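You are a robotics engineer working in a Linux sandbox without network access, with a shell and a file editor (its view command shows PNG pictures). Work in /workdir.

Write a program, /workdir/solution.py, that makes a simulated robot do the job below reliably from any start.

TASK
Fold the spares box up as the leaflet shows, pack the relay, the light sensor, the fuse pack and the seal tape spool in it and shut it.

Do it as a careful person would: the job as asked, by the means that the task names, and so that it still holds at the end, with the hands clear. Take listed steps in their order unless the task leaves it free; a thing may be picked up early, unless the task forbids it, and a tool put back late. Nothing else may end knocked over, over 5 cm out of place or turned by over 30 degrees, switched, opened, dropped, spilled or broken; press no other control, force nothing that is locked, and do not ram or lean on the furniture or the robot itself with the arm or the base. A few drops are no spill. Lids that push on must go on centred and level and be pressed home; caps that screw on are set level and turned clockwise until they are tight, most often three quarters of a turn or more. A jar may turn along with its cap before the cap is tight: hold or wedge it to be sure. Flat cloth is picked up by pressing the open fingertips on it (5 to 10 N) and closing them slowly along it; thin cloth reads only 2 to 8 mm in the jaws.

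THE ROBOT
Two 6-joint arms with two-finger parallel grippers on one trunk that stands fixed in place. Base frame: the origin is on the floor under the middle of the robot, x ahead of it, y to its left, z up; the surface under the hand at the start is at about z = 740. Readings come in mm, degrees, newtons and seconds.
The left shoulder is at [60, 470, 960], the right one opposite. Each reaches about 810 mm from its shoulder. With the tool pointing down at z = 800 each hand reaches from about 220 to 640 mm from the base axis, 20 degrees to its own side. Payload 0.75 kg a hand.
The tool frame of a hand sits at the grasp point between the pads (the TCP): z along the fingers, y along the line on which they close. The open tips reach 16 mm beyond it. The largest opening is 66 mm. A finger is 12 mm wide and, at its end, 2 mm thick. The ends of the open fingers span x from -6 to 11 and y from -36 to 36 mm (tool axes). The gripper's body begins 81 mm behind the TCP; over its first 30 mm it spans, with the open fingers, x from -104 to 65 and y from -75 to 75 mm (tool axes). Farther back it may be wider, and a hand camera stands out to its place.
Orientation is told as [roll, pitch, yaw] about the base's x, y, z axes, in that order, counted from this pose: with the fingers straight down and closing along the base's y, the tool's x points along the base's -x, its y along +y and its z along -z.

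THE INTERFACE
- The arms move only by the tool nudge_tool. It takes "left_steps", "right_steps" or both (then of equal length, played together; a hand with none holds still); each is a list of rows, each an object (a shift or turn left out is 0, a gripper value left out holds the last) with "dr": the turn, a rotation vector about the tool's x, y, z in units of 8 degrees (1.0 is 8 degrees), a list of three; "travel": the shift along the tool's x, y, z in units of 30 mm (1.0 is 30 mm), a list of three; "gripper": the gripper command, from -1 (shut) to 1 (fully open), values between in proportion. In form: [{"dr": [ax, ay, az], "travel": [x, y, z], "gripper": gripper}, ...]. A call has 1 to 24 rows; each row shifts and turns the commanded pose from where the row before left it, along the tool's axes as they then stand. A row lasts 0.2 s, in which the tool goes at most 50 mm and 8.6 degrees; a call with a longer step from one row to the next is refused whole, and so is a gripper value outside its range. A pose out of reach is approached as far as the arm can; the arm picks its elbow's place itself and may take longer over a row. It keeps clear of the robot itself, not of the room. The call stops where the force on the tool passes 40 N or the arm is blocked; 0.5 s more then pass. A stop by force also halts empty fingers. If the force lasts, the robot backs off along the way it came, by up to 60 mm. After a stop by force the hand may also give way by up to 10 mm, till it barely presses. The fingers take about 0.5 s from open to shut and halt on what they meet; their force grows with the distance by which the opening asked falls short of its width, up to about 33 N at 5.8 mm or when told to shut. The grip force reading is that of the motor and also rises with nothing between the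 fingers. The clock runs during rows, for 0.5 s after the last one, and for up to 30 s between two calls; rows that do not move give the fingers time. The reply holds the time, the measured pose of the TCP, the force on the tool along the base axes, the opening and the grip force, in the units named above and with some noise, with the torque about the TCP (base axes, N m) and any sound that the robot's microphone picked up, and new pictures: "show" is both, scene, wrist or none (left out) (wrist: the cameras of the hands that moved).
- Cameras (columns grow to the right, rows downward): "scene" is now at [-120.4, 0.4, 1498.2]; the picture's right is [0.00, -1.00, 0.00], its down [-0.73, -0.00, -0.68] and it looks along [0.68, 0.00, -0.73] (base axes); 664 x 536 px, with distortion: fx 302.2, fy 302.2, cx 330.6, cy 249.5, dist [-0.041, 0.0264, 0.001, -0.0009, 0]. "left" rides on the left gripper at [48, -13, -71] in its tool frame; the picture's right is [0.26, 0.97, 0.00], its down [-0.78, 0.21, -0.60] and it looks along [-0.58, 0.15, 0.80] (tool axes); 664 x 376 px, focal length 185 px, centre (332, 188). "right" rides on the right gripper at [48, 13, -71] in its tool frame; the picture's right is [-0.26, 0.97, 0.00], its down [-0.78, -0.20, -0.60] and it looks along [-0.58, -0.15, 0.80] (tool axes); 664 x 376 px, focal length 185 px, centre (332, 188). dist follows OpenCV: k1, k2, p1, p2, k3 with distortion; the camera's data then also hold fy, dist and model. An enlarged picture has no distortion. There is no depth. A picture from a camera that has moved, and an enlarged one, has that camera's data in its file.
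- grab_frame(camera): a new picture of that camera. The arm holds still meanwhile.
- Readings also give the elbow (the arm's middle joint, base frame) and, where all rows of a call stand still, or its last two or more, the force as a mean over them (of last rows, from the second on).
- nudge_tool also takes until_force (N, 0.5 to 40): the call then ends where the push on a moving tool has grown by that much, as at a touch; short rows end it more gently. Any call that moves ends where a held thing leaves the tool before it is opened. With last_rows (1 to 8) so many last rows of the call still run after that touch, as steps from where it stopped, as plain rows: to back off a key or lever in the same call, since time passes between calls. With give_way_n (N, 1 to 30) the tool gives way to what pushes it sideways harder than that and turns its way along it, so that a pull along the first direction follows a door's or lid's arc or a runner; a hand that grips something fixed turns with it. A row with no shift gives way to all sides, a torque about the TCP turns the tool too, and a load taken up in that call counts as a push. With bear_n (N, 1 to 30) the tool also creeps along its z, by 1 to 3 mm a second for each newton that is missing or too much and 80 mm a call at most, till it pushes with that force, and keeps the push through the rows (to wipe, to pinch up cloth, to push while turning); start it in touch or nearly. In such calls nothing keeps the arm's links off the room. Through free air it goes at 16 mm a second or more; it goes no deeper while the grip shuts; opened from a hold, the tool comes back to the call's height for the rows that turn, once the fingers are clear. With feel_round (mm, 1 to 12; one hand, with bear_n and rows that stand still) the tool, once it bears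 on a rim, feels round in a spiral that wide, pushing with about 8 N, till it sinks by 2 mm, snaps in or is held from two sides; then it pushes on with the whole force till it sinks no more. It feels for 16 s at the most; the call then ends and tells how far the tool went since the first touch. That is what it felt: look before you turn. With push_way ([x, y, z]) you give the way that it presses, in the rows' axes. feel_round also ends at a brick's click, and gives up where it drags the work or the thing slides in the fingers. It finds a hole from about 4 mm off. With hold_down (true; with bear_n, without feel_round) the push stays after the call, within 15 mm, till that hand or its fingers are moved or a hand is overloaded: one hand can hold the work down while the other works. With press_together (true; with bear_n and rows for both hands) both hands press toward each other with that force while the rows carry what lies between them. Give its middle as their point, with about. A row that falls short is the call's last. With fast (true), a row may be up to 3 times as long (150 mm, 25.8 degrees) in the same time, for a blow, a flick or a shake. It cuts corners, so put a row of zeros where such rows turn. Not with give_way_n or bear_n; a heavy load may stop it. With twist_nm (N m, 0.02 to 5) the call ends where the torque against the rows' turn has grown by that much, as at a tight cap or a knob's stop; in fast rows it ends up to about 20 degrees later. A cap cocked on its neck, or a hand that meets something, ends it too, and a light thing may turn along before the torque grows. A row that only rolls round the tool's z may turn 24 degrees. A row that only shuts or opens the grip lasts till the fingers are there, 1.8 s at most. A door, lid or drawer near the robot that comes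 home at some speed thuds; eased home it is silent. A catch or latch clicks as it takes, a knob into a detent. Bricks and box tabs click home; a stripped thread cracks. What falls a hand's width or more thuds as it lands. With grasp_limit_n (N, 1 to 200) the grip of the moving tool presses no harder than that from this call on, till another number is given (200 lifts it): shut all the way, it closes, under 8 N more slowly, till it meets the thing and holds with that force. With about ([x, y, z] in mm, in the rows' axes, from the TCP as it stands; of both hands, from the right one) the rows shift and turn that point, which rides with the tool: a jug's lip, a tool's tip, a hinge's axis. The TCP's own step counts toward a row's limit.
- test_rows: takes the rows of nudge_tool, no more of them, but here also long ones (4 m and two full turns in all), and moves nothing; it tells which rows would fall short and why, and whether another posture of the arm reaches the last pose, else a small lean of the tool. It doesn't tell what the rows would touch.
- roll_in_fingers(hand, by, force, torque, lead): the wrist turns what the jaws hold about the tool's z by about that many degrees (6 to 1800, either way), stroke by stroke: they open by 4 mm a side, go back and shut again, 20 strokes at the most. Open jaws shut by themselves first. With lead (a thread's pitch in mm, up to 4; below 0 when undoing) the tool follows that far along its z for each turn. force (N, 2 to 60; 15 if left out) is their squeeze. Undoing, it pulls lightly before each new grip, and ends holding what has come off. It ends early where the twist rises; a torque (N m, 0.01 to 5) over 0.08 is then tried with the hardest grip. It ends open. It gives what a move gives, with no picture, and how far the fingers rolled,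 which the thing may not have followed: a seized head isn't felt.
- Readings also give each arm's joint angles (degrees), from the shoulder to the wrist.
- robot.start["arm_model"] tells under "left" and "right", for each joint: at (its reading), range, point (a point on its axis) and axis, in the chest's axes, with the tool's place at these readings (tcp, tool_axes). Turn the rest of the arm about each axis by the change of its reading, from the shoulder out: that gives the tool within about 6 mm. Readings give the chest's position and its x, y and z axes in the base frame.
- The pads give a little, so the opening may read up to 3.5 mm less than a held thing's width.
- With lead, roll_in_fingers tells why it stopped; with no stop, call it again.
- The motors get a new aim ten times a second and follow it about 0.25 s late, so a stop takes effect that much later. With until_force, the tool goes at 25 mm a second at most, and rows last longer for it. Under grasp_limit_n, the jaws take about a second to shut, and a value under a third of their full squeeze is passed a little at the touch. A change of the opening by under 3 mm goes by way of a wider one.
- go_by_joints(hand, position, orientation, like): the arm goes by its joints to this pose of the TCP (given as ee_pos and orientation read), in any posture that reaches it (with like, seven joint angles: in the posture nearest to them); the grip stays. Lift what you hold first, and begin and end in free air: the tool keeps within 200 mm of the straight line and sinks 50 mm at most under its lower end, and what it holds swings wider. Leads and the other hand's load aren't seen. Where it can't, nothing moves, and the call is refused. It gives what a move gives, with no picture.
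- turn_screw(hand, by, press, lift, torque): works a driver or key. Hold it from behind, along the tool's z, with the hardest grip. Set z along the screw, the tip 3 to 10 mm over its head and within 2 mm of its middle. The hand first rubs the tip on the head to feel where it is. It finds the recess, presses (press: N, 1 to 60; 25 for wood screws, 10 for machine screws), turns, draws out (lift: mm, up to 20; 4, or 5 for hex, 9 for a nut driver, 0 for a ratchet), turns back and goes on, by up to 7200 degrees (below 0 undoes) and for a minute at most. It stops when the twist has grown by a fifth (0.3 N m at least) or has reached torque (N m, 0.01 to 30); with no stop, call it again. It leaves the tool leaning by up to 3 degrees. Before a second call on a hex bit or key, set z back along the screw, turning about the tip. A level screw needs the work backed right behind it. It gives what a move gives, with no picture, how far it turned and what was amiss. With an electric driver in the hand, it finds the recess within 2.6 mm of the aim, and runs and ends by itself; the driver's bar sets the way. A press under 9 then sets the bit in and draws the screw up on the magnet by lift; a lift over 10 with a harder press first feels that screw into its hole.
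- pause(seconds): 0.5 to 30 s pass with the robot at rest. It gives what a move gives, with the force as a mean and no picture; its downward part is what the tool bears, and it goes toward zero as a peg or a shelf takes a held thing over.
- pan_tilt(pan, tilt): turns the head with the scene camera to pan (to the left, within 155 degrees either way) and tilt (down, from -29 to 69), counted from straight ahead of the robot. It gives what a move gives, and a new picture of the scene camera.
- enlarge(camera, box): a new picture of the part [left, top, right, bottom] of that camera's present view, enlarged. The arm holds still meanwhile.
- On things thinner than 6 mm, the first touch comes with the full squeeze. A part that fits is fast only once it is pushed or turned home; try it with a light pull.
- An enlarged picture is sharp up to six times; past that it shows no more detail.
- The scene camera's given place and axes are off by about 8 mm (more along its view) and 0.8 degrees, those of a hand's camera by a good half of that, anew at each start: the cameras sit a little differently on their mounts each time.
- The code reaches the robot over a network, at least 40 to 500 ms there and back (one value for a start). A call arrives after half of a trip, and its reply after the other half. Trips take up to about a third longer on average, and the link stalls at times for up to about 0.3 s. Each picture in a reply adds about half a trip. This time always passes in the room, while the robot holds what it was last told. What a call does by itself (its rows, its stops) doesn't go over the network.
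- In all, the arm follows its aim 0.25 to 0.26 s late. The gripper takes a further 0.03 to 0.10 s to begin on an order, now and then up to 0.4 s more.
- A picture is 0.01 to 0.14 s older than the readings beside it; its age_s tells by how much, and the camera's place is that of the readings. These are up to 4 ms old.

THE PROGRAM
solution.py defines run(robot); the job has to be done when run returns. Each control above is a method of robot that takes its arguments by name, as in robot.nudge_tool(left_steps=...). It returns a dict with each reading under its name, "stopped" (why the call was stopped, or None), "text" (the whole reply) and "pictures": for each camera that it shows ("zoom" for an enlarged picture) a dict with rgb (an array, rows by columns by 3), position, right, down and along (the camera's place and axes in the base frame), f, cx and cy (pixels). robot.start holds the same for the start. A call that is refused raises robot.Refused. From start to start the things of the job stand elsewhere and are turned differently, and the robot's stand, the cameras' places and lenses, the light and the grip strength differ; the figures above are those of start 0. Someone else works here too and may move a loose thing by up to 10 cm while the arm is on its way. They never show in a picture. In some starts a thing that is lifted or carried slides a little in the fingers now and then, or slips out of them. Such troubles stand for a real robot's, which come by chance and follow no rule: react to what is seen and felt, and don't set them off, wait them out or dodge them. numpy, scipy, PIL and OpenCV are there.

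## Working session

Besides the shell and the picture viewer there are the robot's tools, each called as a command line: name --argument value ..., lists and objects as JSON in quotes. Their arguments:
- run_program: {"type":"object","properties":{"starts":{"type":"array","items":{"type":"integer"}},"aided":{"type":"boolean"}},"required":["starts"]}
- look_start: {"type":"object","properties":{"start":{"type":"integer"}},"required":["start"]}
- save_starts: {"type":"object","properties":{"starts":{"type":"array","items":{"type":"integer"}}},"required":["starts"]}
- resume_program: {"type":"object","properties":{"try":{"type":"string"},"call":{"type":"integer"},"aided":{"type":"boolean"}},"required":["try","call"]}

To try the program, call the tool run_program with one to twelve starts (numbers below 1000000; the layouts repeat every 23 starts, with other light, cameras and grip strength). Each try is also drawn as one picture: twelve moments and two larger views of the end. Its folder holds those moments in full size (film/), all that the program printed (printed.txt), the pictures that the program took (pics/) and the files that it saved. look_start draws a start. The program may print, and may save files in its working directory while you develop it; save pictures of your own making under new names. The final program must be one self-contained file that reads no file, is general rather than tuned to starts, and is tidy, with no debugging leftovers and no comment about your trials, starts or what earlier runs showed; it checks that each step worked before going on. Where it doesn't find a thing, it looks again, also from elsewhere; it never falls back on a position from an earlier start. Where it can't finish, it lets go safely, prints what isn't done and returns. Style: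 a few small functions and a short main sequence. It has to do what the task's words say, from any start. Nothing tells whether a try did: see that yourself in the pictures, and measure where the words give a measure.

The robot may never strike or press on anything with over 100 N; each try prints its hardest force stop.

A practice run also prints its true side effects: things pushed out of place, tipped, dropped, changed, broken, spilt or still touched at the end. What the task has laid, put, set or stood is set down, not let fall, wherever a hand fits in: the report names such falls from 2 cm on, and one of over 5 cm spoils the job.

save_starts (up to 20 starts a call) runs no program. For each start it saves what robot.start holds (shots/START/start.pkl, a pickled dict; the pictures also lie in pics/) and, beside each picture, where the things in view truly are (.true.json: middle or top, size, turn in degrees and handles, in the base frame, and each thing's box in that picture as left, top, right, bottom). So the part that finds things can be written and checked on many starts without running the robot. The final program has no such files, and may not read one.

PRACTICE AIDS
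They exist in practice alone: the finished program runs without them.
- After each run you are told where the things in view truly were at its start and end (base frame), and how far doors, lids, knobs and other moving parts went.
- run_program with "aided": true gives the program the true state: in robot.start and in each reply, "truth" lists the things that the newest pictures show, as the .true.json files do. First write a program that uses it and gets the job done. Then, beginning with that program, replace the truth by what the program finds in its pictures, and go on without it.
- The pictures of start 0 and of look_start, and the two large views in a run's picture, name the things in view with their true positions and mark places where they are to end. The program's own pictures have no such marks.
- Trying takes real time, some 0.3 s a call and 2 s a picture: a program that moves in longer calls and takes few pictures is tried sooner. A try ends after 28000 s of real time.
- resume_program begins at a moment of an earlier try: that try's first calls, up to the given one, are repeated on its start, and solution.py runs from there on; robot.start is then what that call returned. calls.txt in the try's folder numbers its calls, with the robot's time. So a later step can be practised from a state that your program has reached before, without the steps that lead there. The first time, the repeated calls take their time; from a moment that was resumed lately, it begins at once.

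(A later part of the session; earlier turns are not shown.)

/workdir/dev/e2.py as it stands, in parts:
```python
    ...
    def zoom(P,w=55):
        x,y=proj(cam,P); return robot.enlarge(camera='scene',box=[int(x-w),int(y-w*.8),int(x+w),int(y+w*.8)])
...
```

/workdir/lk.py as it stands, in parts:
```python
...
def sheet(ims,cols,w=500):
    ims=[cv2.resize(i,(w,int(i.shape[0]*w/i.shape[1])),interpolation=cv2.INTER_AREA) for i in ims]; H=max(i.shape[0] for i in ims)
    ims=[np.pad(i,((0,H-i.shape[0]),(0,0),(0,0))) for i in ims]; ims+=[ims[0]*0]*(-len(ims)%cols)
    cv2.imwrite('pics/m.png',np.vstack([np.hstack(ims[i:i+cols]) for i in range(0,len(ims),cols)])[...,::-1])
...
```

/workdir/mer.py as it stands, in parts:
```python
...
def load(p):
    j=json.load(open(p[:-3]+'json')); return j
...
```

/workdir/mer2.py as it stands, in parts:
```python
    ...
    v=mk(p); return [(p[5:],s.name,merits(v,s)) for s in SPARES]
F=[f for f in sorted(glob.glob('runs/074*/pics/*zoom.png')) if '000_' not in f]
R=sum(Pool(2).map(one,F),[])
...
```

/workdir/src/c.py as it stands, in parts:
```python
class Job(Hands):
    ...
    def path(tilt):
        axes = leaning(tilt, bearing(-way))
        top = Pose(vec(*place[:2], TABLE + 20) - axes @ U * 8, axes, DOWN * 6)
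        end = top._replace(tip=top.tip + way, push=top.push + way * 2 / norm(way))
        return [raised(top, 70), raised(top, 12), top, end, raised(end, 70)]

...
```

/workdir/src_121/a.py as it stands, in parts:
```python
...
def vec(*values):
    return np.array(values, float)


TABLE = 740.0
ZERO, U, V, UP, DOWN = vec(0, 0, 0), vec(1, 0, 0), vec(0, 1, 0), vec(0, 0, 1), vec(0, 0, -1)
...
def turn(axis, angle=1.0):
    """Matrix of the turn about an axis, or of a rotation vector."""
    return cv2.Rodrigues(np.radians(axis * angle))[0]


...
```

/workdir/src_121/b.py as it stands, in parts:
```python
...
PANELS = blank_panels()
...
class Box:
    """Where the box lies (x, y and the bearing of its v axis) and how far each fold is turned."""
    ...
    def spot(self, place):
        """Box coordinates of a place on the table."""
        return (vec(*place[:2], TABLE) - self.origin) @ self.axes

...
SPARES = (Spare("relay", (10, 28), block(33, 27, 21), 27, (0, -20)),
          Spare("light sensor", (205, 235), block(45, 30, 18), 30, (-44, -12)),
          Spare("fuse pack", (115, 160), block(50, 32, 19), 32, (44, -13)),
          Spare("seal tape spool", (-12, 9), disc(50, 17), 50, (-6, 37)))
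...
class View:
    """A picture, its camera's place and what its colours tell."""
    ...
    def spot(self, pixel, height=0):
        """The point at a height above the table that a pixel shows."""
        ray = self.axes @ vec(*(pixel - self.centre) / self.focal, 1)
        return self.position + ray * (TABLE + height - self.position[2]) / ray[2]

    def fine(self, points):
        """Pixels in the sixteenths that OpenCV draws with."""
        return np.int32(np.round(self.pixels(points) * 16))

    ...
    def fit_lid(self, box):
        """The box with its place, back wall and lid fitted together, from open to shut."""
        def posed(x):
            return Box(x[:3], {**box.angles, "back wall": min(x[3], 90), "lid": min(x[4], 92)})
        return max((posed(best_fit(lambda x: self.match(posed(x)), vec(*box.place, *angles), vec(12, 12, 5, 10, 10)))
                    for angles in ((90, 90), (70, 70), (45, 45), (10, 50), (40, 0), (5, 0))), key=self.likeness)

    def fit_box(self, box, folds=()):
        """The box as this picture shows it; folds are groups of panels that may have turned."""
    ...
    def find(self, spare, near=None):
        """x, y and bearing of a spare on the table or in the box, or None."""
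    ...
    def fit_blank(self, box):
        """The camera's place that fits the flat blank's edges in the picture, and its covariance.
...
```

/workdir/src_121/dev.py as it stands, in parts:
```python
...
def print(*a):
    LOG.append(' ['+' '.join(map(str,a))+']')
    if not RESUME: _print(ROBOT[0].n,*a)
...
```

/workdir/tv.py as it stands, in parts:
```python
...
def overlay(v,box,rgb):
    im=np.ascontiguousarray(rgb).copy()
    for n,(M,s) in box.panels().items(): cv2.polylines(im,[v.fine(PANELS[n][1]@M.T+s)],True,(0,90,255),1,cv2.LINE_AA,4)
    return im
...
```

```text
truly, at the start (base frame, mm): spares box middle [408.0, -30.0, 741.0], turned 7.0 degrees; relay middle [418.0, 323.0, 750.0], turned -177.0 degrees; spares box inside top [408.0, -28.0, 743.0], turned 7.0 degrees; light sensor middle [662.0, 258.0, 749.0], turned 22.0 degrees; fuse pack middle [433.0, -308.0, 749.0], turned 10.0 degrees; seal tape spool middle [562.0, -346.0, 748.0], turned 73.0 degrees; spares box left lid wing middle [284.0, 145.0, 741.0], turned to 0.0 degrees (shut 90.0, open 0.0); spares box lid middle [384.0, 155.0, 741.0], turned to 0.0 degrees (shut 90.0, open 0.0); spares box left front ear middle [311.0, -141.0, 741.0], turned to -0.0 degrees (shut 90.0, open 0.0); spares box back wall middle [396.0, 65.0, 741.0], turned to -0.0 degrees (shut 90.0, open 0.0); spares box left back ear middle [286.0, 50.0, 741.0], turned to 0.0 degrees (shut 90.0, open 0.0); spares box front wall middle [421.0, -125.0, 741.0], turned to -0.0 degrees (shut 90.0, open 0.0); spares box left side middle [298.0, -44.0, 741.0], turned to 0.0 degrees (shut 90.0, open 0.0); spares box wall top middle [424.0, -152.0, 741.0], turned to -0.0 degrees (shut 90.0, open 0.0); spares box inner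 wall middle [428.0, -179.0, 741.0], turned to 0.0 degrees (shut 90.0, open 0.0); spares box lid flap middle [373.0, 240.0, 741.0], turned to 0.0 degrees (shut 90.0, open 0.0)
truly, at the end (base frame, mm): spares box middle [425.0, -9.0, 741.0], turned 0.0 degrees; spares box inside top [425.0, -7.0, 743.0], turned 0.0 degrees; light sensor middle [384.0, -27.0, 752.0], turned -90.0 degrees; spares box wall top middle [425.0, -77.0, 789.0], turned to 91.1 degrees (shut 90.0, open 0.0); spares box front wall middle [425.0, -81.0, 766.0], turned to 89.4 degrees (shut 90.0, open 0.0); spares box lid flap middle [425.0, -69.0, 770.0], turned to 87.3 degrees (shut 90.0, open 0.0); spares box left back ear middle [365.0, 59.0, 766.0], turned to 90.8 degrees (shut 90.0, open 0.0); spares box inner wall middle [425.0, -73.0, 766.0], turned to 88.0 degrees (shut 90.0, open 0.0); spares box back wall middle [425.0, 64.0, 766.0], turned to 87.5 degrees (shut 90.0, open 0.0); spares box lid middle [425.0, -2.0, 790.0], turned to 92.3 degrees (shut 90.0, open 0.0); spares box left lid wing middle [344.0, -5.0, 772.0], turned to 93.7 degrees (shut 90.0, open 0.0); spares box left side middle [338.0, -9.0, 766.0], turned to 89.7 degrees (shut 90.0, open 0.0)
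truly, parts that move: spares box left lid wing turns from 90 (shut) to 0 (open) degrees: 0 at the start, 0 to 158.1 on the way, 93.7 at the end; spares box lid turns from 90 (shut) to 0 (open) degrees: 0 at the start, -7.2 to 92.6 on the way, 92.3 at the end; spares box left front ear turns from 90 (shut) to 0 (open) degrees: -0 at the start, -64.1 to 162.1 on the way, 89.6 at the end; spares box back wall turns from 90 (shut) to 0 (open) degrees: -0 at the start, -1.3 to 90.7 on the way, 87.5 at the end; spares box left back ear turns from 90 (shut) to 0 (open) degrees: 0 at the start, -67.5 to 165.3 on the way, 90.8 at the end; spares box front wall turns from 90 (shut) to 0 (open) degrees: -0 at the start, -0.3 to 91.3 on the way, 89.4 at the end; spares box left side turns from 90 (shut) to 0 (open) degrees: 0 at the start, 0 to 157.4 on the way, 89.7 at the end; spares box wall top turns from 90 (shut) to 0 (open) degrees: -0 at the start, -0 to 97.1 on the way, 91.1 at the end
The box is folded, packed and shut.

start 2994: the program ran to its end; ended at 1158 s after 578 calls; force stops 0; side effects: none; picture: runs/121_start2994/film.png
truly, at the start (base frame, mm): spares box middle [431.0, -57.0, 741.0], turned 143.0 degrees; relay middle [568.0, 263.0, 750.0], turned 136.0 degrees; spares box inside top [430.0, -58.0, 743.0], turned 143.0 degrees; light sensor middle [529.0, 327.0, 749.0], turned -22.0 degrees; fuse pack middle [594.0, -271.0, 749.0], turned 169.0 degrees; seal tape spool middle [383.0, -414.0, 748.0], turned -24.0 degrees; spares box back wall middle [374.0, -133.0, 741.0], turned to -0.0 degrees (shut 90.0, open 0.0); spares box lid middle [319.0, -205.0, 741.0], turned to -0.0 degrees (shut 90.0, open 0.0); spares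 box left lid wing middle [397.0, -268.0, 741.0], turned to 0.0 degrees (shut 90.0, open 0.0); spares box left back ear middle [462.0, -199.0, 741.0], turned to 0.0 degrees (shut 90.0, open 0.0); spares box lid flap middle [267.0, -274.0, 741.0], turned to 0.0 degrees (shut 90.0, open 0.0); spares box right lid wing middle [237.0, -147.0, 741.0], turned to 0.0 degrees (shut 90.0, open 0.0); spares box right front ear middle [402.0, 88.0, 741.0], turned to -0.0 degrees (shut 90.0, open 0.0); spares box right back ear middle [286.0, -66.0, 741.0], turned to 0.0 degrees (shut 90.0, open 0.0); spares box left side middle [520.0, -124.0, 741.0], turned to 0.0 degrees (shut 90.0, open 0.0); spares box right side middle [343.0, 10.0, 741.0], turned to 0.0 degrees (shut 90.0, open 0.0)
truly, at the end (base frame, mm): spares box middle [428.0, 2.0, 741.0], turned 179.0 degrees; spares box inside top [428.0, 1.0, 743.0], turned 179.0 degrees; light sensor middle [473.0, 9.0, 752.0], turned -91.0 degrees; spares box wall top middle [429.0, 71.0, 789.0], turned to 91.4 degrees (shut 90.0, open 0.0); spares box front wall middle [429.0, 74.0, 766.0], turned to 89.4 degrees (shut 90.0, open 0.0); spares box right back ear middle [367.0, -65.0, 766.0], turned to 90.5 degrees (shut 90.0, open 0.0); spares box lid flap middle [429.0, 63.0, 770.0], turned to 87.1 degrees (shut 90.0, open 0.0); spares box inner wall middle [429.0, 67.0, 766.0], turned to 87.7 degrees (shut 90.0, open 0.0); spares box back wall middle [427.0, -70.0, 766.0], turned to 87.5 degrees (shut 90.0, open 0.0); spares box lid middle [428.0, -5.0, 789.0], turned to 92.5 degrees (shut 90.0, open 0.0); spares box right lid wing middle [347.0, 0.0, 771.0], turned to 93.2 degrees (shut 90.0, open 0.0); spares box right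 side middle [341.0, 4.0, 766.0], turned to 89.7 degrees (shut 90.0, open 0.0)
truly, parts that move: spares box back wall turns from 90 (shut) to 0 (open) degrees: -0 at the start, -1.3 to 90.6 on the way, 87.5 at the end; spares box lid turns from 90 (shut) to 0 (open) degrees: -0 at the start, -7.8 to 93.2 on the way, 92.5 at the end; spares box left lid wing turns from 90 (shut) to 0 (open) degrees: 0 at the start, -0.6 to 156.7 on the way, 93.4 at the end; spares box left back ear turns from 90 (shut) to 0 (open) degrees: 0 at the start, -62 to 166.9 on the way, 90 at the end; spares box lid flap turns from 90 (shut) to 0 (open) degrees: 0 at the start, -33.5 to 134.8 on the way, 87.1 at the end; spares box right lid wing turns from 90 (shut) to 0 (open) degrees: 0 at the start, 0 to 157.3 on the way, 93.2 at the end; spares box right front ear turns from 90 (shut) to 0 (open) degrees: -0 at the start, -75.4 to 169.1 on the way, 89.6 at the end; spares box right back ear turns from 90 (shut) to 0 (open) degrees: 0 at the start, -76.6 to 164 on the way, 90.5 at the end
The box is folded, packed and shut.

start 2995: the program ran to its end; ended at 1017 s after 579 calls; force stops 0; side effects: none; picture: runs/121_start2995/film.png
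truly, at the start (base frame, mm): spares box middle [423.0, 49.0, 741.0], turned 173.0 degrees; relay middle [259.0, 255.0, 750.0], turned 104.0 degrees; spares box inside top [423.0, 47.0, 743.0], turned 173.0 degrees; light sensor middle [550.0, 319.0, 749.0], turned -127.0 degrees; fuse pack middle [306.0, -318.0, 749.0], turned 38.0 degrees; seal tape spool middle [436.0, -391.0, 748.0], turned -22.0 degrees; spares box right lid wing middle [301.0, -127.0, 741.0], turned to 0.0 degrees (shut 90.0, open 0.0); spares box lid middle [401.0, -136.0, 741.0], turned to -0.0 degrees (shut 90.0, open 0.0); spares box right back ear middle [302.0, -32.0, 741.0], turned to 0.0 degrees (shut 90.0, open 0.0); spares box right front ear middle [325.0, 159.0, 741.0], turned to -0.0 degrees (shut 90.0, open 0.0); spares box right side middle [313.0, 62.0, 741.0], turned to 0.0 degrees (shut 90.0, open 0.0); spares box back wall middle [412.0, -46.0, 741.0], turned to -0.0 degrees (shut 90.0, open 0.0); spares box lid flap middle [390.0, -221.0, 741.0], turned to 0.0 degrees (shut 90.0, open 0.0); spares box front wall middle [435.0, 144.0, 741.0], turned to -0.0 degrees (shut 90.0, open 0.0); spares box wall top middle [438.0, 171.0, 741.0], turned to -0.0 degrees (shut 90.0, open 0.0); spares box inner wall middle [442.0, 198.0, 741.0], turned to 0.0 degrees (shut 90.0, open 0.0)
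truly, at the end (base frame, mm): spares box middle [420.0, 9.0, 741.0], turned 179.0 degrees; spares box inside top [420.0, 7.0, 743.0], turned 179.0 degrees; light sensor middle [465.0, 17.0, 752.0], turned -89.0 degrees; fuse pack middle [376.0, 29.0, 752.0], turned 89.0 degrees; seal tape spool middle [423.0, -19.0, 751.0], turned 35.0 degrees; spares box wall top middle [421.0, 77.0, 789.0], turned to 92.6 degrees (shut 90.0, open 0.0); spares box front wall middle [421.0, 81.0, 766.0], turned to 89.4 degrees (shut 90.0, open 0.0); spares box lid flap middle [421.0, 69.0, 770.0], turned to 87.2 degrees (shut 90.0, open 0.0); spares box inner wall middle [421.0, 73.0, 766.0], turned to 86.5 degrees (shut 90.0, open 0.0); spares box right back ear middle [359.0, -58.0, 766.0], turned to 90.8 degrees (shut 90.0, open 0.0); spares box back wall middle [419.0, -64.0, 766.0], turned to 87.5 degrees (shut 90.0, open 0.0); spares box lid middle [420.0, 2.0, 790.0], turned to 92.5 degrees (shut 90.0, open 0.0); spares box right lid wing middle [339.0, 6.0, 771.0], turned to 93.7 degrees (shut 90.0, open 0.0); spares box right side middle [333.0, 10.0, 766.0], turned to 89.7 degrees (shut 90.0, open 0.0); spares box left back ear middle [478.0, -60.0, 766.0], turned to 90.7 degrees (shut 90.0, open 0.0)
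truly, parts that move: spares box right lid wing turns from 90 (shut) to 0 (open) degrees: 0 at the start, 0 to 157.4 on the way, 93.7 at the end; spares box lid turns from 90 (shut) to 0 (open) degrees: -0 at the start, -6.3 to 92.6 on the way, 92.5 at the end; spares box right back ear turns from 90 (shut) to 0 (open) degrees: 0 at the start, -76.4 to 165.3 on the way, 90.8 at the end; spares box right front ear turns from 90 (shut) to 0 (open) degrees: -0 at the start, -72.7 to 165.3 on the way, 89.6 at the end; spares box right side turns from 90 (shut) to 0 (open) degrees: 0 at the start, 0 to 160.2 on the way, 89.7 at the end; spares box back wall turns from 90 (shut) to 0 (open) degrees: -0 at the start, -0.8 to 90.5 on the way, 87.5 at the end; spares box lid flap turns from 90 (shut) to 0 (open) degrees: 0 at the start, -27.3 to 135 on the way, 87.2 at the end; spares box front wall turns from 90 (shut) to 0 (open) degrees: -0 at the start, -0 to 91.3 on the way, 89.4 at the end
The box is folded, packed and shut.

start 2997: the program ran to its end; ended at 1138 s after 587 calls; force stops 0; side effects: none; picture: runs/121_start2997/film.png
truly, at the start (base frame, mm): spares box middle [415.0, -57.0, 741.0], turned -163.0 degrees; relay middle [479.0, 344.0, 750.0], turned -91.0 degrees; spares box inside top [415.0, -59.0, 743.0], turned -163.0 degrees; light sensor middle [326.0, 323.0, 749.0], turned -82.0 degrees; fuse pack middle [364.0, -365.0, 749.0], turned 154.0 degrees; seal tape spool middle [501.0, -415.0, 748.0], turned -161.0 degrees; spares box right back ear middle [337.0, -181.0, 741.0], turned to 0.0 degrees (shut 90.0, open 0.0); spares box right side middle [309.0, -90.0, 741.0], turned to 0.0 degrees (shut 90.0, open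 0.0); spares box inner wall middle [371.0, 86.0, 741.0], turned to 0.0 degrees (shut 90.0, open 0.0); spares box wall top middle [379.0, 61.0, 741.0], turned to -0.0 degrees (shut 90.0, open 0.0); spares box front wall middle [387.0, 34.0, 741.0], turned to -0.0 degrees (shut 90.0, open 0.0); spares box back wall middle [443.0, -149.0, 741.0], turned to -0.0 degrees (shut 90.0, open 0.0); spares box right lid wing middle [375.0, -267.0, 741.0], turned to 0.0 degrees (shut 90.0, open 0.0); spares box right front ear middle [281.0, 4.0, 741.0], turned to -0.0 degrees (shut 90.0, open 0.0); spares box left front ear middle [492.0, 68.0, 741.0], turned to -0.0 degrees (shut 90.0, open 0.0); spares box lid middle [470.0, -235.0, 741.0], turned to -0.0 degrees (shut 90.0, open 0.0)
truly, at the end (base frame, mm): spares box middle [418.0, 3.0, 741.0], turned 179.0 degrees; spares box inside top [418.0, 1.0, 743.0], turned 179.0 degrees; light sensor middle [463.0, 15.0, 752.0], turned -93.0 degrees; fuse pack middle [376.0, 16.0, 752.0], turned 89.0 degrees; seal tape spool middle [423.0, -25.0, 751.0], turned -75.0 degrees; spares box wall top middle [420.0, 71.0, 790.0], turned to 89.7 degrees (shut 90.0, open 0.0); spares box right back ear middle [357.0, -64.0, 766.0], turned to 91.2 degrees (shut 90.0, open 0.0); spares box front wall middle [420.0, 74.0, 766.0], turned to 89.4 degrees (shut 90.0, open 0.0); spares box lid flap middle [419.0, 63.0, 770.0], turned to 87.4 degrees (shut 90.0, open 0.0); spares box back wall middle [417.0, -70.0, 766.0], turned to 87.5 degrees (shut 90.0, open 0.0); spares box inner wall middle [419.0, 67.0, 766.0], turned to 89.4 degrees (shut 90.0, open 0.0); spares box lid middle [418.0, -4.0, 790.0], turned to 92.2 degrees (shut 90.0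, open 0.0); spares box left back ear middle [476.0, -66.0, 766.0], turned to 91.3 degrees (shut 90.0, open 0.0); spares box right lid wing middle [337.0, 0.0, 772.0], turned to 92.9 degrees (shut 90.0, open 0.0); spares box right side middle [332.0, 4.0, 766.0], turned to 89.7 degrees (shut 90.0, open 0.0)
truly, parts that move: spares box right back ear turns from 90 (shut) to 0 (open) degrees: 0 at the start, -76.7 to 167.2 on the way, 91.2 at the end; spares box right side turns from 90 (shut) to 0 (open) degrees: 0 at the start, 0 to 160.2 on the way, 89.7 at the end; spares box inner wall turns from 90 (shut) to 0 (open) degrees: 0 at the start, 0 to 109.6 on the way, 89.4 at the end; spares box wall top turns from 90 (shut) to 0 (open) degrees: -0 at the start, -0 to 93.2 on the way, 89.7 at the end; spares box front wall turns from 90 (shut) to 0 (open) degrees: -0 at the start, -0 to 91.4 on the way, 89.4 at the end; spares box back wall turns from 90 (shut) to 0 (open) degrees: -0 at the start, -0.9 to 90.6 on the way, 87.5 at the end; spares box right lid wing turns from 90 (shut) to 0 (open) degrees: 0 at the start, 0 to 155.8 on the way, 92.9 at the end; spares box right front ear turns from 90 (shut) to 0 (open) degrees: -0 at the start, -73 to 163.8 on the way, 89.6 at the end
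The box is folded, packed and shut.

start 2998: the program ran to its end; ended at 1044 s after 584 calls; force stops 0; side effects: none; picture: runs/121_start2998/film.png
truly, at the start (base frame, mm): spares box middle [437.0, 13.0, 741.0], turned 144.0 degrees; relay middle [442.0, 285.0, 750.0], turned -103.0 degrees; spares box inside top [436.0, 11.0, 743.0], turned 144.0 degrees; light sensor middle [508.0, 362.0, 749.0], turned 4.0 degrees; fuse pack middle [405.0, -330.0, 749.0], turned -114.0 degrees; seal tape spool middle [586.0, -300.0, 748.0], turned -44.0 degrees; spares box right side middle [347.0, 77.0, 741.0], turned to 0.0 degrees (shut 90.0, open 0.0); spares box lid middle [329.0, -139.0, 741.0], turned to -0.0 degrees (shut 90.0, open 0.0); spares box lid flap middle [279.0, -209.0, 741.0], turned to 0.0 degrees (shut 90.0, open 0.0); spares box right front ear middle [403.0, 156.0, 741.0], turned to -0.0 degrees (shut 90.0, open 0.0); spares box left lid wing middle [408.0, -199.0, 741.0], turned to 0.0 degrees (shut 90.0, open 0.0); spares box right lid wing middle [245.0, -83.0, 741.0], turned to 0.0 degrees (shut 90.0, open 0.0); spares box back wall middle [381.0, -65.0, 741.0], turned to -0.0 degrees (shut 90.0, open 0.0); spares box right back ear middle [292.0, -1.0, 741.0], turned to 0.0 degrees (shut 90.0, open 0.0); spares box front wall middle [492.0, 91.0, 741.0], turned to -0.0 degrees (shut 90.0, open 0.0); spares box left back ear middle [471.0, -129.0, 741.0], turned to 0.0 degrees (shut 90.0, open 0.0)
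truly, at the end (base frame, mm): spares box middle [425.0, 4.0, 741.0], turned -180.0 degrees; spares box inside top [425.0, 2.0, 743.0], turned -180.0 degrees; light sensor middle [469.0, 12.0, 752.0], turned -87.0 degrees; spares box wall top middle [425.0, 72.0, 789.0], turned to 91.6 degrees (shut 90.0, open 0.0); spares box right back ear middle [366.0, -64.0, 766.0], turned to 91.7 degrees (shut 90.0, open 0.0); spares box front wall middle [425.0, 76.0, 766.0], turned to 89.4 degrees (shut 90.0, open 0.0); spares box lid flap middle [425.0, 64.0, 770.0], turned to 87.3 degrees (shut 90.0, open 0.0); spares box back wall middle [426.0, -69.0, 766.0], turned to 87.6 degrees (shut 90.0, open 0.0); spares box inner wall middle [425.0, 68.0, 766.0], turned to 87.6 degrees (shut 90.0, open 0.0); spares box lid middle [425.0, -3.0, 790.0], turned to 92.3 degrees (shut 90.0, open 0.0); spares box right lid wing middle [344.0, -1.0, 772.0], turned to 93.7 degrees (shut 90.0, open 0.0); spares box right side middle [339.0, 3.0, 766.0], turned to 89.7 degrees (shut 90.0, open 0.0)
truly, parts that move: spares box right side turns from 90 (shut) to 0 (open) degrees: 0 at the start, 0 to 160.3 on the way, 89.7 at the end; spares box lid turns from 90 (shut) to 0 (open) degrees: -0 at the start, -6 to 92.4 on the way, 92.3 at the end; spares box lid flap turns from 90 (shut) to 0 (open) degrees: 0 at the start, -32.6 to 135 on the way, 87.3 at the end; spares box right front ear turns from 90 (shut) to 0 (open) degrees: -0 at the start, -75.1 to 166.7 on the way, 89.6 at the end; spares box left lid wing turns from 90 (shut) to 0 (open) degrees: 0 at the start, -0.4 to 156.5 on the way, 93.4 at the end; spares box right lid wing turns from 90 (shut) to 0 (open) degrees: 0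 at the start, 0 to 157.1 on the way, 93.7 at the end; spares box back wall turns from 90 (shut) to 0 (open) degrees: -0 at the start, -0.9 to 90.6 on the way, 87.6 at the end; spares box right back ear turns from 90 (shut) to 0 (open) degrees: 0 at the start, -76.9 to 165.9 on the way, 91.7 at the end
The box is folded, packed and shut.

start 3000: the program ran to its end; ended at 1236 s after 598 calls; force stops 0; side effects: none; picture: runs/121_start3000/film.png
truly, at the start (base frame, mm): spares box middle [433.0, -15.0, 741.0], turned -148.0 degrees; relay middle [362.0, 213.0, 750.0], turned -139.0 degrees; spares box inside top [434.0, -16.0, 743.0], turned -148.0 degrees; light sensor middle [464.0, 378.0, 749.0], turned -33.0 degrees; fuse pack middle [479.0, -332.0, 749.0], turned 163.0 degrees; seal tape spool middle [385.0, -316.0, 748.0], turned 149.0 degrees; spares box inner wall middle [354.0, 113.0, 741.0], turned to 0.0 degrees (shut 90.0, open 0.0); spares box wall top middle [368.0, 90.0, 741.0], turned to -0.0 degrees (shut 90.0, open 0.0); spares box front wall middle [383.0, 67.0, 741.0], turned to -0.0 degrees (shut 90.0, open 0.0); spares box right front ear middle [287.0, 11.0, 741.0], turned to -0.0 degrees (shut 90.0, open 0.0); spares box right back ear middle [388.0, -154.0, 741.0], turned to 0.0 degrees (shut 90.0, open 0.0); spares box right side middle [338.0, -73.0, 741.0], turned to 0.0 degrees (shut 90.0, open 0.0); spares box left front ear middle [476.0, 126.0, 741.0], turned to -0.0 degrees (shut 90.0, open 0.0); spares box right lid wing middle [446.0, -228.0, 741.0], turned to 0.0 degrees (shut 90.0, open 0.0); spares box back wall middle [483.0, -96.0, 741.0], turned to -0.0 degrees (shut 90.0, open 0.0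); spares box left side middle [527.0, 43.0, 741.0], turned to 0.0 degrees (shut 90.0, open 0.0)
truly, at the end (base frame, mm): spares box middle [422.0, 7.0, 741.0], turned 179.0 degrees; spares box inside top [422.0, 5.0, 743.0], turned 179.0 degrees; light sensor middle [469.0, 16.0, 752.0], turned -88.0 degrees; spares box wall top middle [423.0, 75.0, 789.0], turned to 92.4 degrees (shut 90.0, open 0.0); spares box right back ear middle [362.0, -61.0, 766.0], turned to 90.6 degrees (shut 90.0, open 0.0); spares box front wall middle [423.0, 78.0, 766.0], turned to 89.4 degrees (shut 90.0, open 0.0); spares box lid flap middle [423.0, 67.0, 771.0], turned to 87.3 degrees (shut 90.0, open 0.0); spares box back wall middle [421.0, -66.0, 766.0], turned to 87.4 degrees (shut 90.0, open 0.0); spares box inner wall middle [423.0, 71.0, 766.0], turned to 86.8 degrees (shut 90.0, open 0.0); spares box lid middle [422.0, 0.0, 790.0], turned to 92.3 degrees (shut 90.0, open 0.0); spares box right lid wing middle [341.0, 3.0, 772.0], turned to 93.8 degrees (shut 90.0, open 0.0); spares box right side middle [336.0, 8.0, 766.0], turned to 89.7 degrees (shut 90.0, open 0.0)
truly, parts that move: spares box inner wall turns from 90 (shut) to 0 (open) degrees: 0 at the start, 0 to 110.3 on the way, 86.8 at the end; spares box wall top turns from 90 (shut) to 0 (open) degrees: -0 at the start, -0 to 93.8 on the way, 92.4 at the end; spares box front wall turns from 90 (shut) to 0 (open) degrees: -0 at the start, -0 to 91.4 on the way, 89.4 at the end; spares box right front ear turns from 90 (shut) to 0 (open) degrees: -0 at the start, -72.2 to 168 on the way, 89.6 at the end; spares box right back ear turns from 90 (shut) to 0 (open) degrees: 0 at the start, -76.5 to 163.1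 on the way, 90.6 at the end; spares box right side turns from 90 (shut) to 0 (open) degrees: 0 at the start, 0 to 160.2 on the way, 89.7 at the end; spares box left front ear turns from 90 (shut) to 0 (open) degrees: -0 at the start, -34.2 to 164.3 on the way, 89.6 at the end; spares box right lid wing turns from 90 (shut) to 0 (open) degrees: 0 at the start, 0 to 157.2 on the way, 93.8 at the end
The box is folded, packed and shut.

start 3001: the program ran to its end; ended at 1117 s after 574 calls; force stops 0; side effects: none; picture: runs/121_start3001/film.png
truly, at the start (base frame, mm): spares box middle [414.0, 5.0, 741.0], turned 163.0 degrees; relay middle [508.0, 255.0, 750.0], turned 112.0 degrees; spares box inside top [414.0, 3.0, 743.0], turned 163.0 degrees; light sensor middle [640.0, 257.0, 749.0], turned -124.0 degrees; fuse pack middle [353.0, -353.0, 749.0], turned -75.0 degrees; seal tape spool middle [621.0, -285.0, 748.0], turned 146.0 degrees; spares box lid middle [361.0, -174.0, 741.0], turned to -0.0 degrees (shut 90.0, open 0.0); spares box left lid wing middle [456.0, -205.0, 741.0], turned to 0.0 degrees (shut 90.0, open 0.0); spares box lid flap middle [336.0, -256.0, 741.0], turned to 0.0 degrees (shut 90.0, open 0.0); spares box back wall middle [387.0, -87.0, 741.0], turned to -0.0 degrees (shut 90.0, open 0.0); spares box right lid wing middle [264.0, -148.0, 741.0], turned to 0.0 degrees (shut 90.0, open 0.0); spares box left back ear middle [493.0, -118.0, 741.0], turned to 0.0 degrees (shut 90.0, open 0.0); spares box right back ear middle [281.0, -55.0, 741.0], turned to 0.0 degrees (shut 90.0, open 0.0); spares box left side middle [520.0, -27.0, 741.0], turned to 0.0 degrees (shut 90.0, open 0.0); spares box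 right side middle [308.0, 36.0, 741.0], turned to 0.0 degrees (shut 90.0, open 0.0); spares box front wall middle [442.0, 96.0, 741.0], turned to -0.0 degrees (shut 90.0, open 0.0)
truly, at the end (base frame, mm): spares box middle [423.0, 9.0, 741.0], turned -180.0 degrees; spares box inside top [423.0, 7.0, 743.0], turned -180.0 degrees; light sensor middle [468.0, 22.0, 752.0], turned -87.0 degrees; fuse pack middle [385.0, 22.0, 752.0], turned -88.0 degrees; seal tape spool middle [428.0, -24.0, 751.0], turned -123.0 degrees; spares box wall top middle [423.0, 77.0, 790.0], turned to 90.2 degrees (shut 90.0, open 0.0); spares box right back ear middle [363.0, -60.0, 766.0], turned to 90.2 degrees (shut 90.0, open 0.0); spares box front wall middle [423.0, 80.0, 766.0], turned to 89.4 degrees (shut 90.0, open 0.0); spares box lid flap middle [423.0, 69.0, 770.0], turned to 87.2 degrees (shut 90.0, open 0.0); spares box inner wall middle [423.0, 73.0, 766.0], turned to 88.9 degrees (shut 90.0, open 0.0); spares box back wall middle [423.0, -64.0, 766.0], turned to 87.4 degrees (shut 90.0, open 0.0); spares box lid middle [423.0, 1.0, 790.0], turned to 92.4 degrees (shut 90.0, open 0.0); spares box right lid wing middle [342.0, 4.0, 772.0], turned to 93.2 degrees (shut 90.0, open 0.0); spares box right side middle [336.0, 9.0, 766.0], turned to 89.7 degrees (shut 90.0, open 0.0); spares box left back ear middle [483.0, -60.0, 766.0], turned to 90.0 degrees (shut 90.0, open 0.0)
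truly, parts that move: spares box lid turns from 90 (shut) to 0 (open) degrees: -0 at the start, -7.9 to 92.6 on the way, 92.4 at the end; spares box left lid wing turns from 90 (shut) to 0 (open) degrees: 0 at the start, -0.2 to 155.6 on the way, 92.8 at the end; spares box lid flap turns from 90 (shut) to 0 (open) degrees: 0 at the start, -31.2 to 135.1 on the way, 87.2 at the end; spares box back wall turns from 90 (shut) to 0 (open) degrees: -0 at the start, -0.9 to 90.5 on the way, 87.4 at the end; spares box right lid wing turns from 90 (shut) to 0 (open) degrees: 0 at the start, 0 to 157.9 on the way, 93.2 at the end; spares box left back ear turns from 90 (shut) to 0 (open) degrees: 0 at the start, -56.8 to 162.8 on the way, 90 at the end; spares box right back ear turns from 90 (shut) to 0 (open) degrees: 0 at the start, -76.4 to 167 on the way, 90.2 at the end; spares box left side turns from 90 (shut) to 0 (open) degrees: 0 at the start, 0 to 154.2 on the way, 89.7 at the end
The box is folded, packed and shut.

start 3002: the program ran to its end; ended at 1053 s after 595 calls; force stops 0; side effects: none; picture: runs/121_start3002/film.png
truly, at the start (base frame, mm): spares box middle [407.0, 50.0, 741.0], turned -162.0 degrees; relay middle [303.0, 290.0, 750.0], turned 164.0 degrees; spares box inside top [407.0, 49.0, 743.0], turned -162.0 degrees; light sensor middle [389.0, 335.0, 749.0], turned -69.0 degrees; fuse pack middle [549.0, -311.0, 749.0], turned -9.0 degrees; seal tape spool middle [321.0, -372.0, 748.0], turned 14.0 degrees; spares box right lid wing middle [371.0, -161.0, 741.0], turned to 0.0 degrees (shut 90.0, open 0.0); spares box right back ear middle [332.0, -75.0, 741.0], turned to 0.0 degrees (shut 90.0, open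 0.0); spares box lid middle [465.0, -126.0, 741.0], turned to -0.0 degrees (shut 90.0, open 0.0); spares box back wall middle [437.0, -41.0, 741.0], turned to -0.0 degrees (shut 90.0, open 0.0); spares box right side middle [302.0, 16.0, 741.0], turned to 0.0 degrees (shut 90.0, open 0.0); spares box front wall middle [377.0, 141.0, 741.0], turned to -0.0 degrees (shut 90.0, open 0.0); spares box wall top middle [368.0, 167.0, 741.0], turned to -0.0 degrees (shut 90.0, open 0.0); spares box right front ear middle [271.0, 108.0, 741.0], turned to -0.0 degrees (shut 90.0, open 0.0); spares box inner wall middle [360.0, 193.0, 741.0], turned to 0.0 degrees (shut 90.0, open 0.0); spares box lid flap middle [492.0, -208.0, 741.0], turned to 0.0 degrees (shut 90.0, open 0.0)
truly, at the end (base frame, mm): spares box middle [433.0, 6.0, 741.0], turned -180.0 degrees; spares box inside top [433.0, 4.0, 743.0], turned -180.0 degrees; light sensor middle [476.0, 18.0, 752.0], turned -89.0 degrees; fuse pack middle [391.0, 25.0, 752.0], turned 88.0 degrees; spares box wall top middle [433.0, 74.0, 789.0], turned to 90.9 degrees (shut 90.0, open 0.0); spares box right back ear middle [374.0, -63.0, 766.0], turned to 90.0 degrees (shut 90.0, open 0.0); spares box front wall middle [433.0, 78.0, 766.0], turned to 89.4 degrees (shut 90.0, open 0.0); spares box lid flap middle [433.0, 66.0, 770.0], turned to 87.1 degrees (shut 90.0, open 0.0); spares box inner wall middle [433.0, 70.0, 766.0], turned to 88.3 degrees (shut 90.0, open 0.0); spares box back wall middle [434.0, -67.0, 766.0], turned to 87.4 degrees (shut 90.0, open 0.0); spares box lid middle [433.0, -1.0, 790.0], turned to 92.5 degrees (shut 90.0, open 0.0); spares box right lid wing middle [353.0, 1.0, 772.0], turned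 to 93.8 degrees (shut 90.0, open 0.0); spares box left back ear middle [493.0, -62.0, 765.0], turned to 90.0 degrees (shut 90.0, open 0.0); spares box right side middle [347.0, 5.0, 766.0], turned to 89.7 degrees (shut 90.0, open 0.0)
truly, parts that move: spares box right lid wing turns from 90 (shut) to 0 (open) degrees: 0 at the start, 0 to 158.5 on the way, 93.8 at the end; spares box right back ear turns from 90 (shut) to 0 (open) degrees: 0 at the start, -66.1 to 165.1 on the way, 90 at the end; spares box lid turns from 90 (shut) to 0 (open) degrees: -0 at the start, -8.7 to 93.2 on the way, 92.5 at the end; spares box back wall turns from 90 (shut) to 0 (open) degrees: -0 at the start, -0.8 to 90.5 on the way, 87.4 at the end; spares box right side turns from 90 (shut) to 0 (open) degrees: 0 at the start, 0 to 156.9 on the way, 89.7 at the end; spares box front wall turns from 90 (shut) to 0 (open) degrees: -0 at the start, -0.1 to 91.3 on the way, 89.4 at the end; spares box wall top turns from 90 (shut) to 0 (open) degrees: -0 at the start, -0.4 to 98.2 on the way, 90.9 at the end; spares box right front ear turns from 90 (shut) to 0 (open) degrees: -0 at the start, -62.3 to 165.7 on the way, 89.6 at the end
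packing the fuse pack: the jaws have missed it
packing the fuse pack: not yet
The box is folded, packed and shut.

start 3008: the program ran to its end; ended at 1149 s after 647 calls; force stops 1, the hardest at 41 N; side effects: none; picture: runs/121_start3008/film.png
truly, at the start (base frame, mm): spares box middle [378.0, -135.0, 741.0], turned 34.0 degrees; relay middle [360.0, 236.0, 750.0], turned 7.0 degrees; spares box inside top [377.0, -134.0, 743.0], turned 34.0 degrees; light sensor middle [615.0, 314.0, 749.0], turned 77.0 degrees; fuse pack middle [635.0, -327.0, 749.0], turned 28.0 degrees; seal tape spool middle [370.0, -454.0, 748.0], turned 42.0 degrees; spares box inner wall middle [462.0, -259.0, 741.0], turned to -0.0 degrees (shut 90.0, open 0.0); spares box wall top middle [447.0, -237.0, 741.0], turned to -0.0 degrees (shut 90.0, open 0.0); spares box left front ear middle [341.0, -278.0, 741.0], turned to -0.0 degrees (shut 90.0, open 0.0); spares box front wall middle [432.0, -214.0, 741.0], turned to -0.0 degrees (shut 90.0, open 0.0); spares box right lid wing middle [355.0, 78.0, 741.0], turned to 0.0 degrees (shut 90.0, open 0.0); spares box lid middle [274.0, 19.0, 741.0], turned to -0.0 degrees (shut 90.0, open 0.0); spares box right back ear middle [416.0, 6.0, 741.0], turned to 0.0 degrees (shut 90.0, open 0.0); spares box back wall middle [324.0, -56.0, 741.0], turned to -0.0 degrees (shut 90.0, open 0.0); spares box lid flap middle [225.0, 90.0, 741.0], turned to 0.0 degrees (shut 90.0, open 0.0); spares box right front ear middle [524.0, -154.0, 741.0], turned to -0.0 degrees (shut 90.0, open 0.0)
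truly, at the end (base frame, mm): spares box middle [301.0, -84.0, 741.0], turned 58.0 degrees; relay middle [356.0, -74.0, 753.0], turned 148.0 degrees; spares box inside top [299.0, -83.0, 743.0], turned 58.0 degrees; light sensor middle [298.0, -75.0, 752.0], turned 174.0 degrees; fuse pack middle [369.0, -47.0, 752.0], turned 148.0 degrees; seal tape spool middle [314.0, -24.0, 751.0], turned 158.0 degrees; spares box lid flap middle [350.0, -115.0, 797.0], turned to 92.3 degrees (shut 90.0, open 0.0); spares box left lid wing middle [255.0, -151.0, 786.0], turned to 92.4 degrees (shut 90.0, open 0.0); spares box wall top middle [359.0, -121.0, 790.0], turned to 83.2 degrees (shut 90.0, open 0.0); spares box left front ear middle [328.0, -169.0, 766.0], turned to 89.6 degrees (shut 90.0, open 0.0); spares box lid middle [293.0, -79.0, 803.0], turned to 82.2 degrees (shut 90.0, open 0.0); spares box left side middle [254.0, -157.0, 766.0], turned to 89.8 degrees (shut 90.0, open 0.0); spares box front wall middle [362.0, -122.0, 766.0], turned to 89.4 degrees (shut 90.0, open 0.0); spares box inner wall middle [355.0, -118.0, 767.0], turned to 95.9 degrees (shut 90.0, open 0.0); spares box right lid wing middle [343.0, -12.0, 786.0], turned to 87.8 degrees (shut 90.0, open 0.0); spares box back wall middle [239.0, -45.0, 766.0], turned to 86.3 degrees (shut 90.0, open 0.0)
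truly, parts that move: spares box inner wall turns from 90 (shut) to 0 (open) degrees: -0 at the start, -0 to 110 on the way, 95.9 at the end; spares box wall top turns from 90 (shut) to 0 (open) degrees: -0 at the start, -0 to 97.3 on the way, 83.2 at the end; spares box left front ear turns from 90 (shut) to 0 (open) degrees: -0 at the start, -73.3 to 164.2 on the way, 89.6 at the end; spares box front wall turns from 90 (shut) to 0 (open) degrees: -0 at the start, -0 to 91.2 on the way, 89.4 at the end; spares box right lid wing turns from 90 (shut) to 0 (open) degrees: 0 at the start, -0.5 to 156.7 on the way, 87.8 at the end; spares box lid turns from 90 (shut) to 0 (open) degrees: -0 at the start, -8.2 to 95.1 on the way, 82.2 at the end; spares box right back ear turns from 90 (shut) to 0 (open) degrees: 0 at the start, -62.8 to 163.2 on the way, 89.4 at the end; spares box back wall turns from 90 (shut) to 0 (open) degrees: -0 at the start, -1.3 to 90.7 on the way, 86.3 at the end
packing the fuse pack: not yet
shutting the lid: not yet
pressing the lid home: stopped in row 15 (right hand): the force on the tool passed its limit at 41 N
The box is folded, packed and shut.
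```

```bash
cd /workdir; ls runs/121_start3008/pics | grep png | awk -F_ '$1>310' | sed 's/.png//; s/_zoom//' | tr '\n' ' '
```

```text
334 335 339_left 345 350 351 352 356_left 362 367 368 369 372_right 378 383 384 385 389_right 395 400 401 404 411 413 418 419 438 439 442 446 447 468 469 472 476 477 496 497 500 504 505 525 526 530 534 535 554 555 558 562 563 583 584 587 594 595 596 597 598 602_right 606 612 613 614 618_right 622 627 628 629 632 649 661 662 665 681 682 695 696 699 705 706 
```

```bash
cd /workdir && cat > sh.py <<'P'
from lk import *
ims=[]
for n in eval(sys.argv[2]):
    im=np.array(Image.open(glob.glob(f'runs/{sys.argv[1]}/pics/{n:03d}_*.png')[0]).convert('RGB')); cv2.putText(im,str(n),(5,28),0,1,(255,0,0),2); ims.append(im)
sheet(ims,int(sys.argv[3]),int(sys.argv[4]))
P
python3 sh.py 121_start3008 "[384,401,597,606,613,622,628,661,705]" 3 480
```

```text
(no output)
```

View /workdir/pics/m.png

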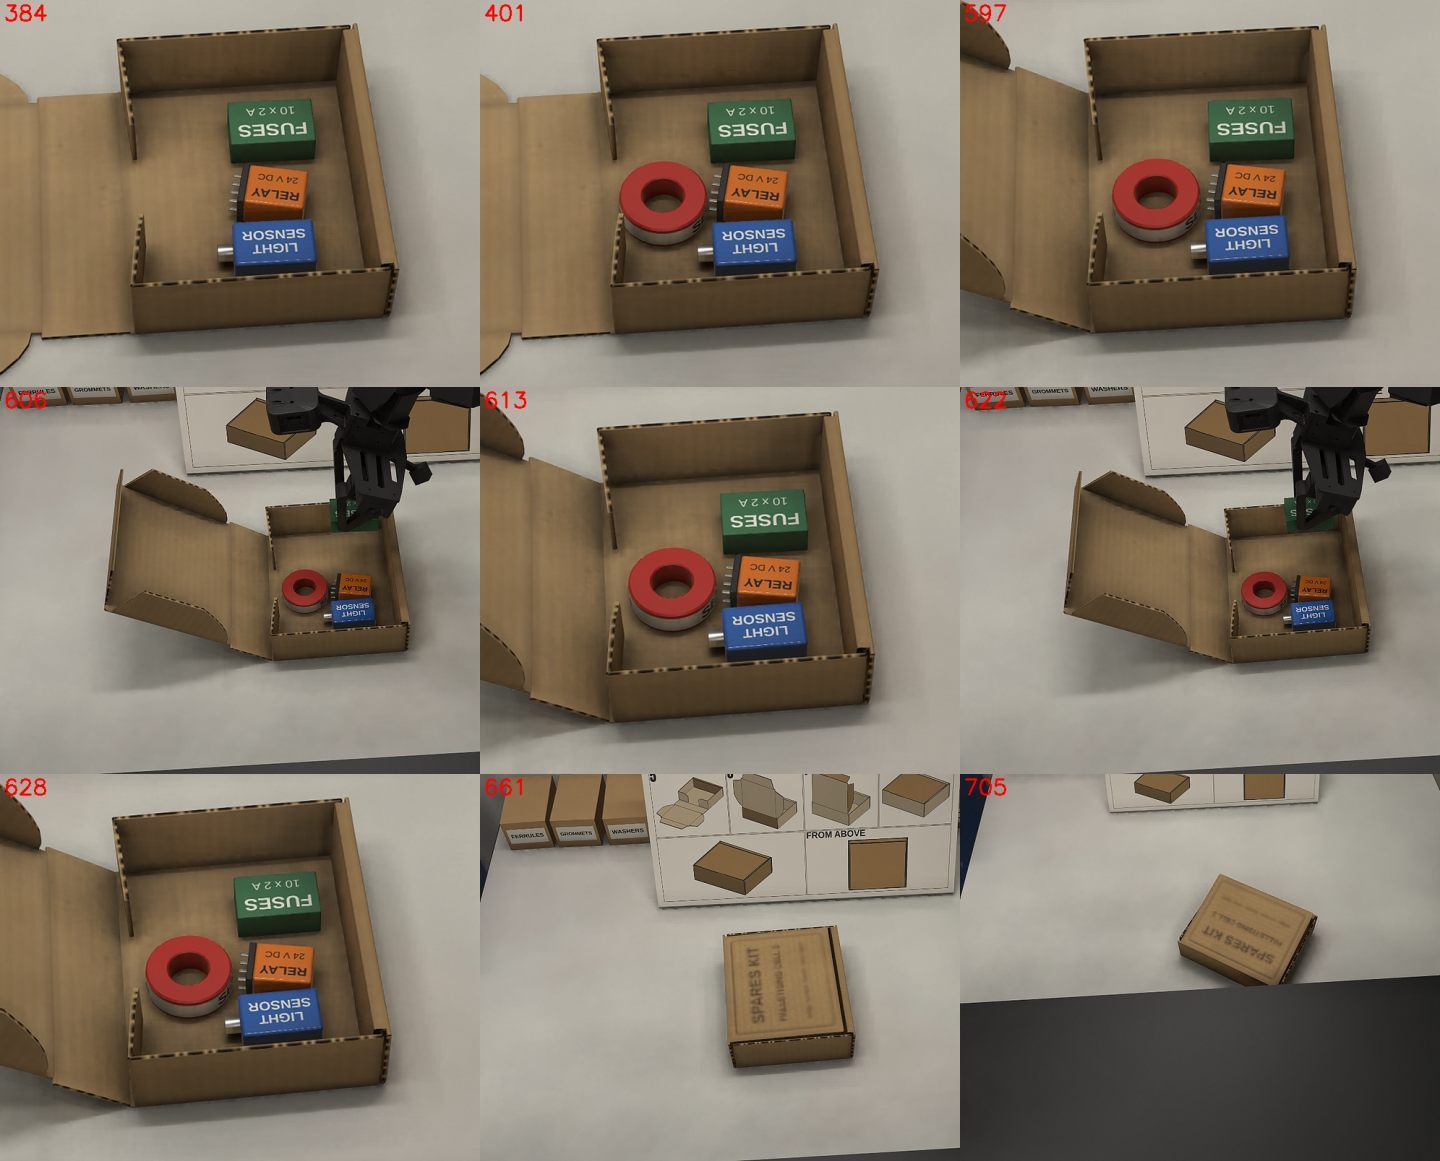

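```bash
cd /workdir && cat > /tmp/m8.py <<'P'
import sys; sys.path.insert(0,'/workdir')
from lk import *
R='runs/121_start3008/pics/'
def pic(n,cam=None):
    p=glob.glob(R+f'{n:03d}_*.png')[0]; j=json.load(open(p[:-3]+'json')); c={k:np.array(v) if isinstance(v,list) else v for k,v in j.items()}; c['rgb']=np.array(Image.open(p).convert('RGB')); return View(c,cam),c['rgb']
Z=sorted(int(p.split('/')[-1][:3]) for p in glob.glob(R+'*zoom.png'))
v,_=pic(Z[2]); b=v.fit_box(Box((378,-135,124))); cam=v.fit_blank(b)[0]
A={k:90. for k in PANELS}; A.update(floor=0,lid=0,flap=77); A['back wall']=35
ims=[]
for n in 594,595,597,612,613,627,628:
    v,rgb=pic(n,cam); b=v.fit_box(v.fit_lid(Box((425,-10,90),A))); o=''; im=overlay(v,b,rgb)
    for sp in SPARES:
        p=v.find(sp); m=b.spot(p); u,w,_=(m+sp.shape@turn(UP,p[2]).T@b.axes).T
        o+=f' {m[:2]}{p[2]:.0f} j{np.max([abs(u)-75,-48-w,w-72]):.0f}'
        cv2.polylines(im,[cv2.convexHull(v.fine(sp.shape@turn(UP,p[2]).T+vec(*p[:2],TABLE)))],True,(255,255,0),1,cv2.LINE_AA,4)
    print(n,b.place,round(b.angles['back wall']),o)
    if n in(597,628): ims.append(im)
for n in 602,618:
    v,rgb=pic(n); sp=SPARES[2]; p=v.find(sp); im=rgb.copy(); cv2.polylines(im,[cv2.convexHull(v.fine(sp.shape@turn(UP,p[2]).T+vec(*p[:2],TABLE)))],True,(255,255,0),1,cv2.LINE_AA,4); ims.append(im)
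sheet(ims,2,600)
P
python3 /tmp/m8.py
```

```text
594 [426.4 -23.5  90. ] 34  [  1.4 -23.3]74 j-5 [ 38.4 -17.9]92 j-7 [-44.9 -25.6]87 j3 [ 4.8 31.9]12 j-15
595 [425.9 -23.5  90.1] 35  [  2.2 -23.8]73 j-4 [ 39.1 -18.3]91 j-7 [-45.1 -25.9]89 j3 [ 4.4 31.7]7 j-15
597 [425.8 -23.5  90.2] 36  [  2.5 -23.8]73 j-4 [ 39.  -18.3]91 j-7 [-45.1 -26.1]89 j3 [ 4.3 31.8]9 j-15
612 [429.7 -24.2  91.2] 35  [  0.8 -23.8]78 j-5 [ 38.7 -18.1]93 j-7 [-41.3 -25.2]89 j3 [ 5.1 31.6]9 j-16
613 [429.7 -24.2  91.1] 34  [ -0.3 -23.3]93 j-8 [ 39.7 -18.6]92 j-7 [-41.2 -25. ]89 j3 [ 5.3 31.6]34 j-15
627 [433.2 -25.1  92.4] 35  [  5.3 -22.6]67 j-5 [ 38.8 -17.8]95 j-7 [-44.2 -24.9]89 j3 [ 6.2 31.9]25 j-15
628 [433.4 -25.2  92.4] 34  [  6.8 -22.3]72 j-5 [ 39.8 -17.8]93 j-7 [-43.4 -25. ]92 j2 [ 6.8 32.1]34 j-15
```

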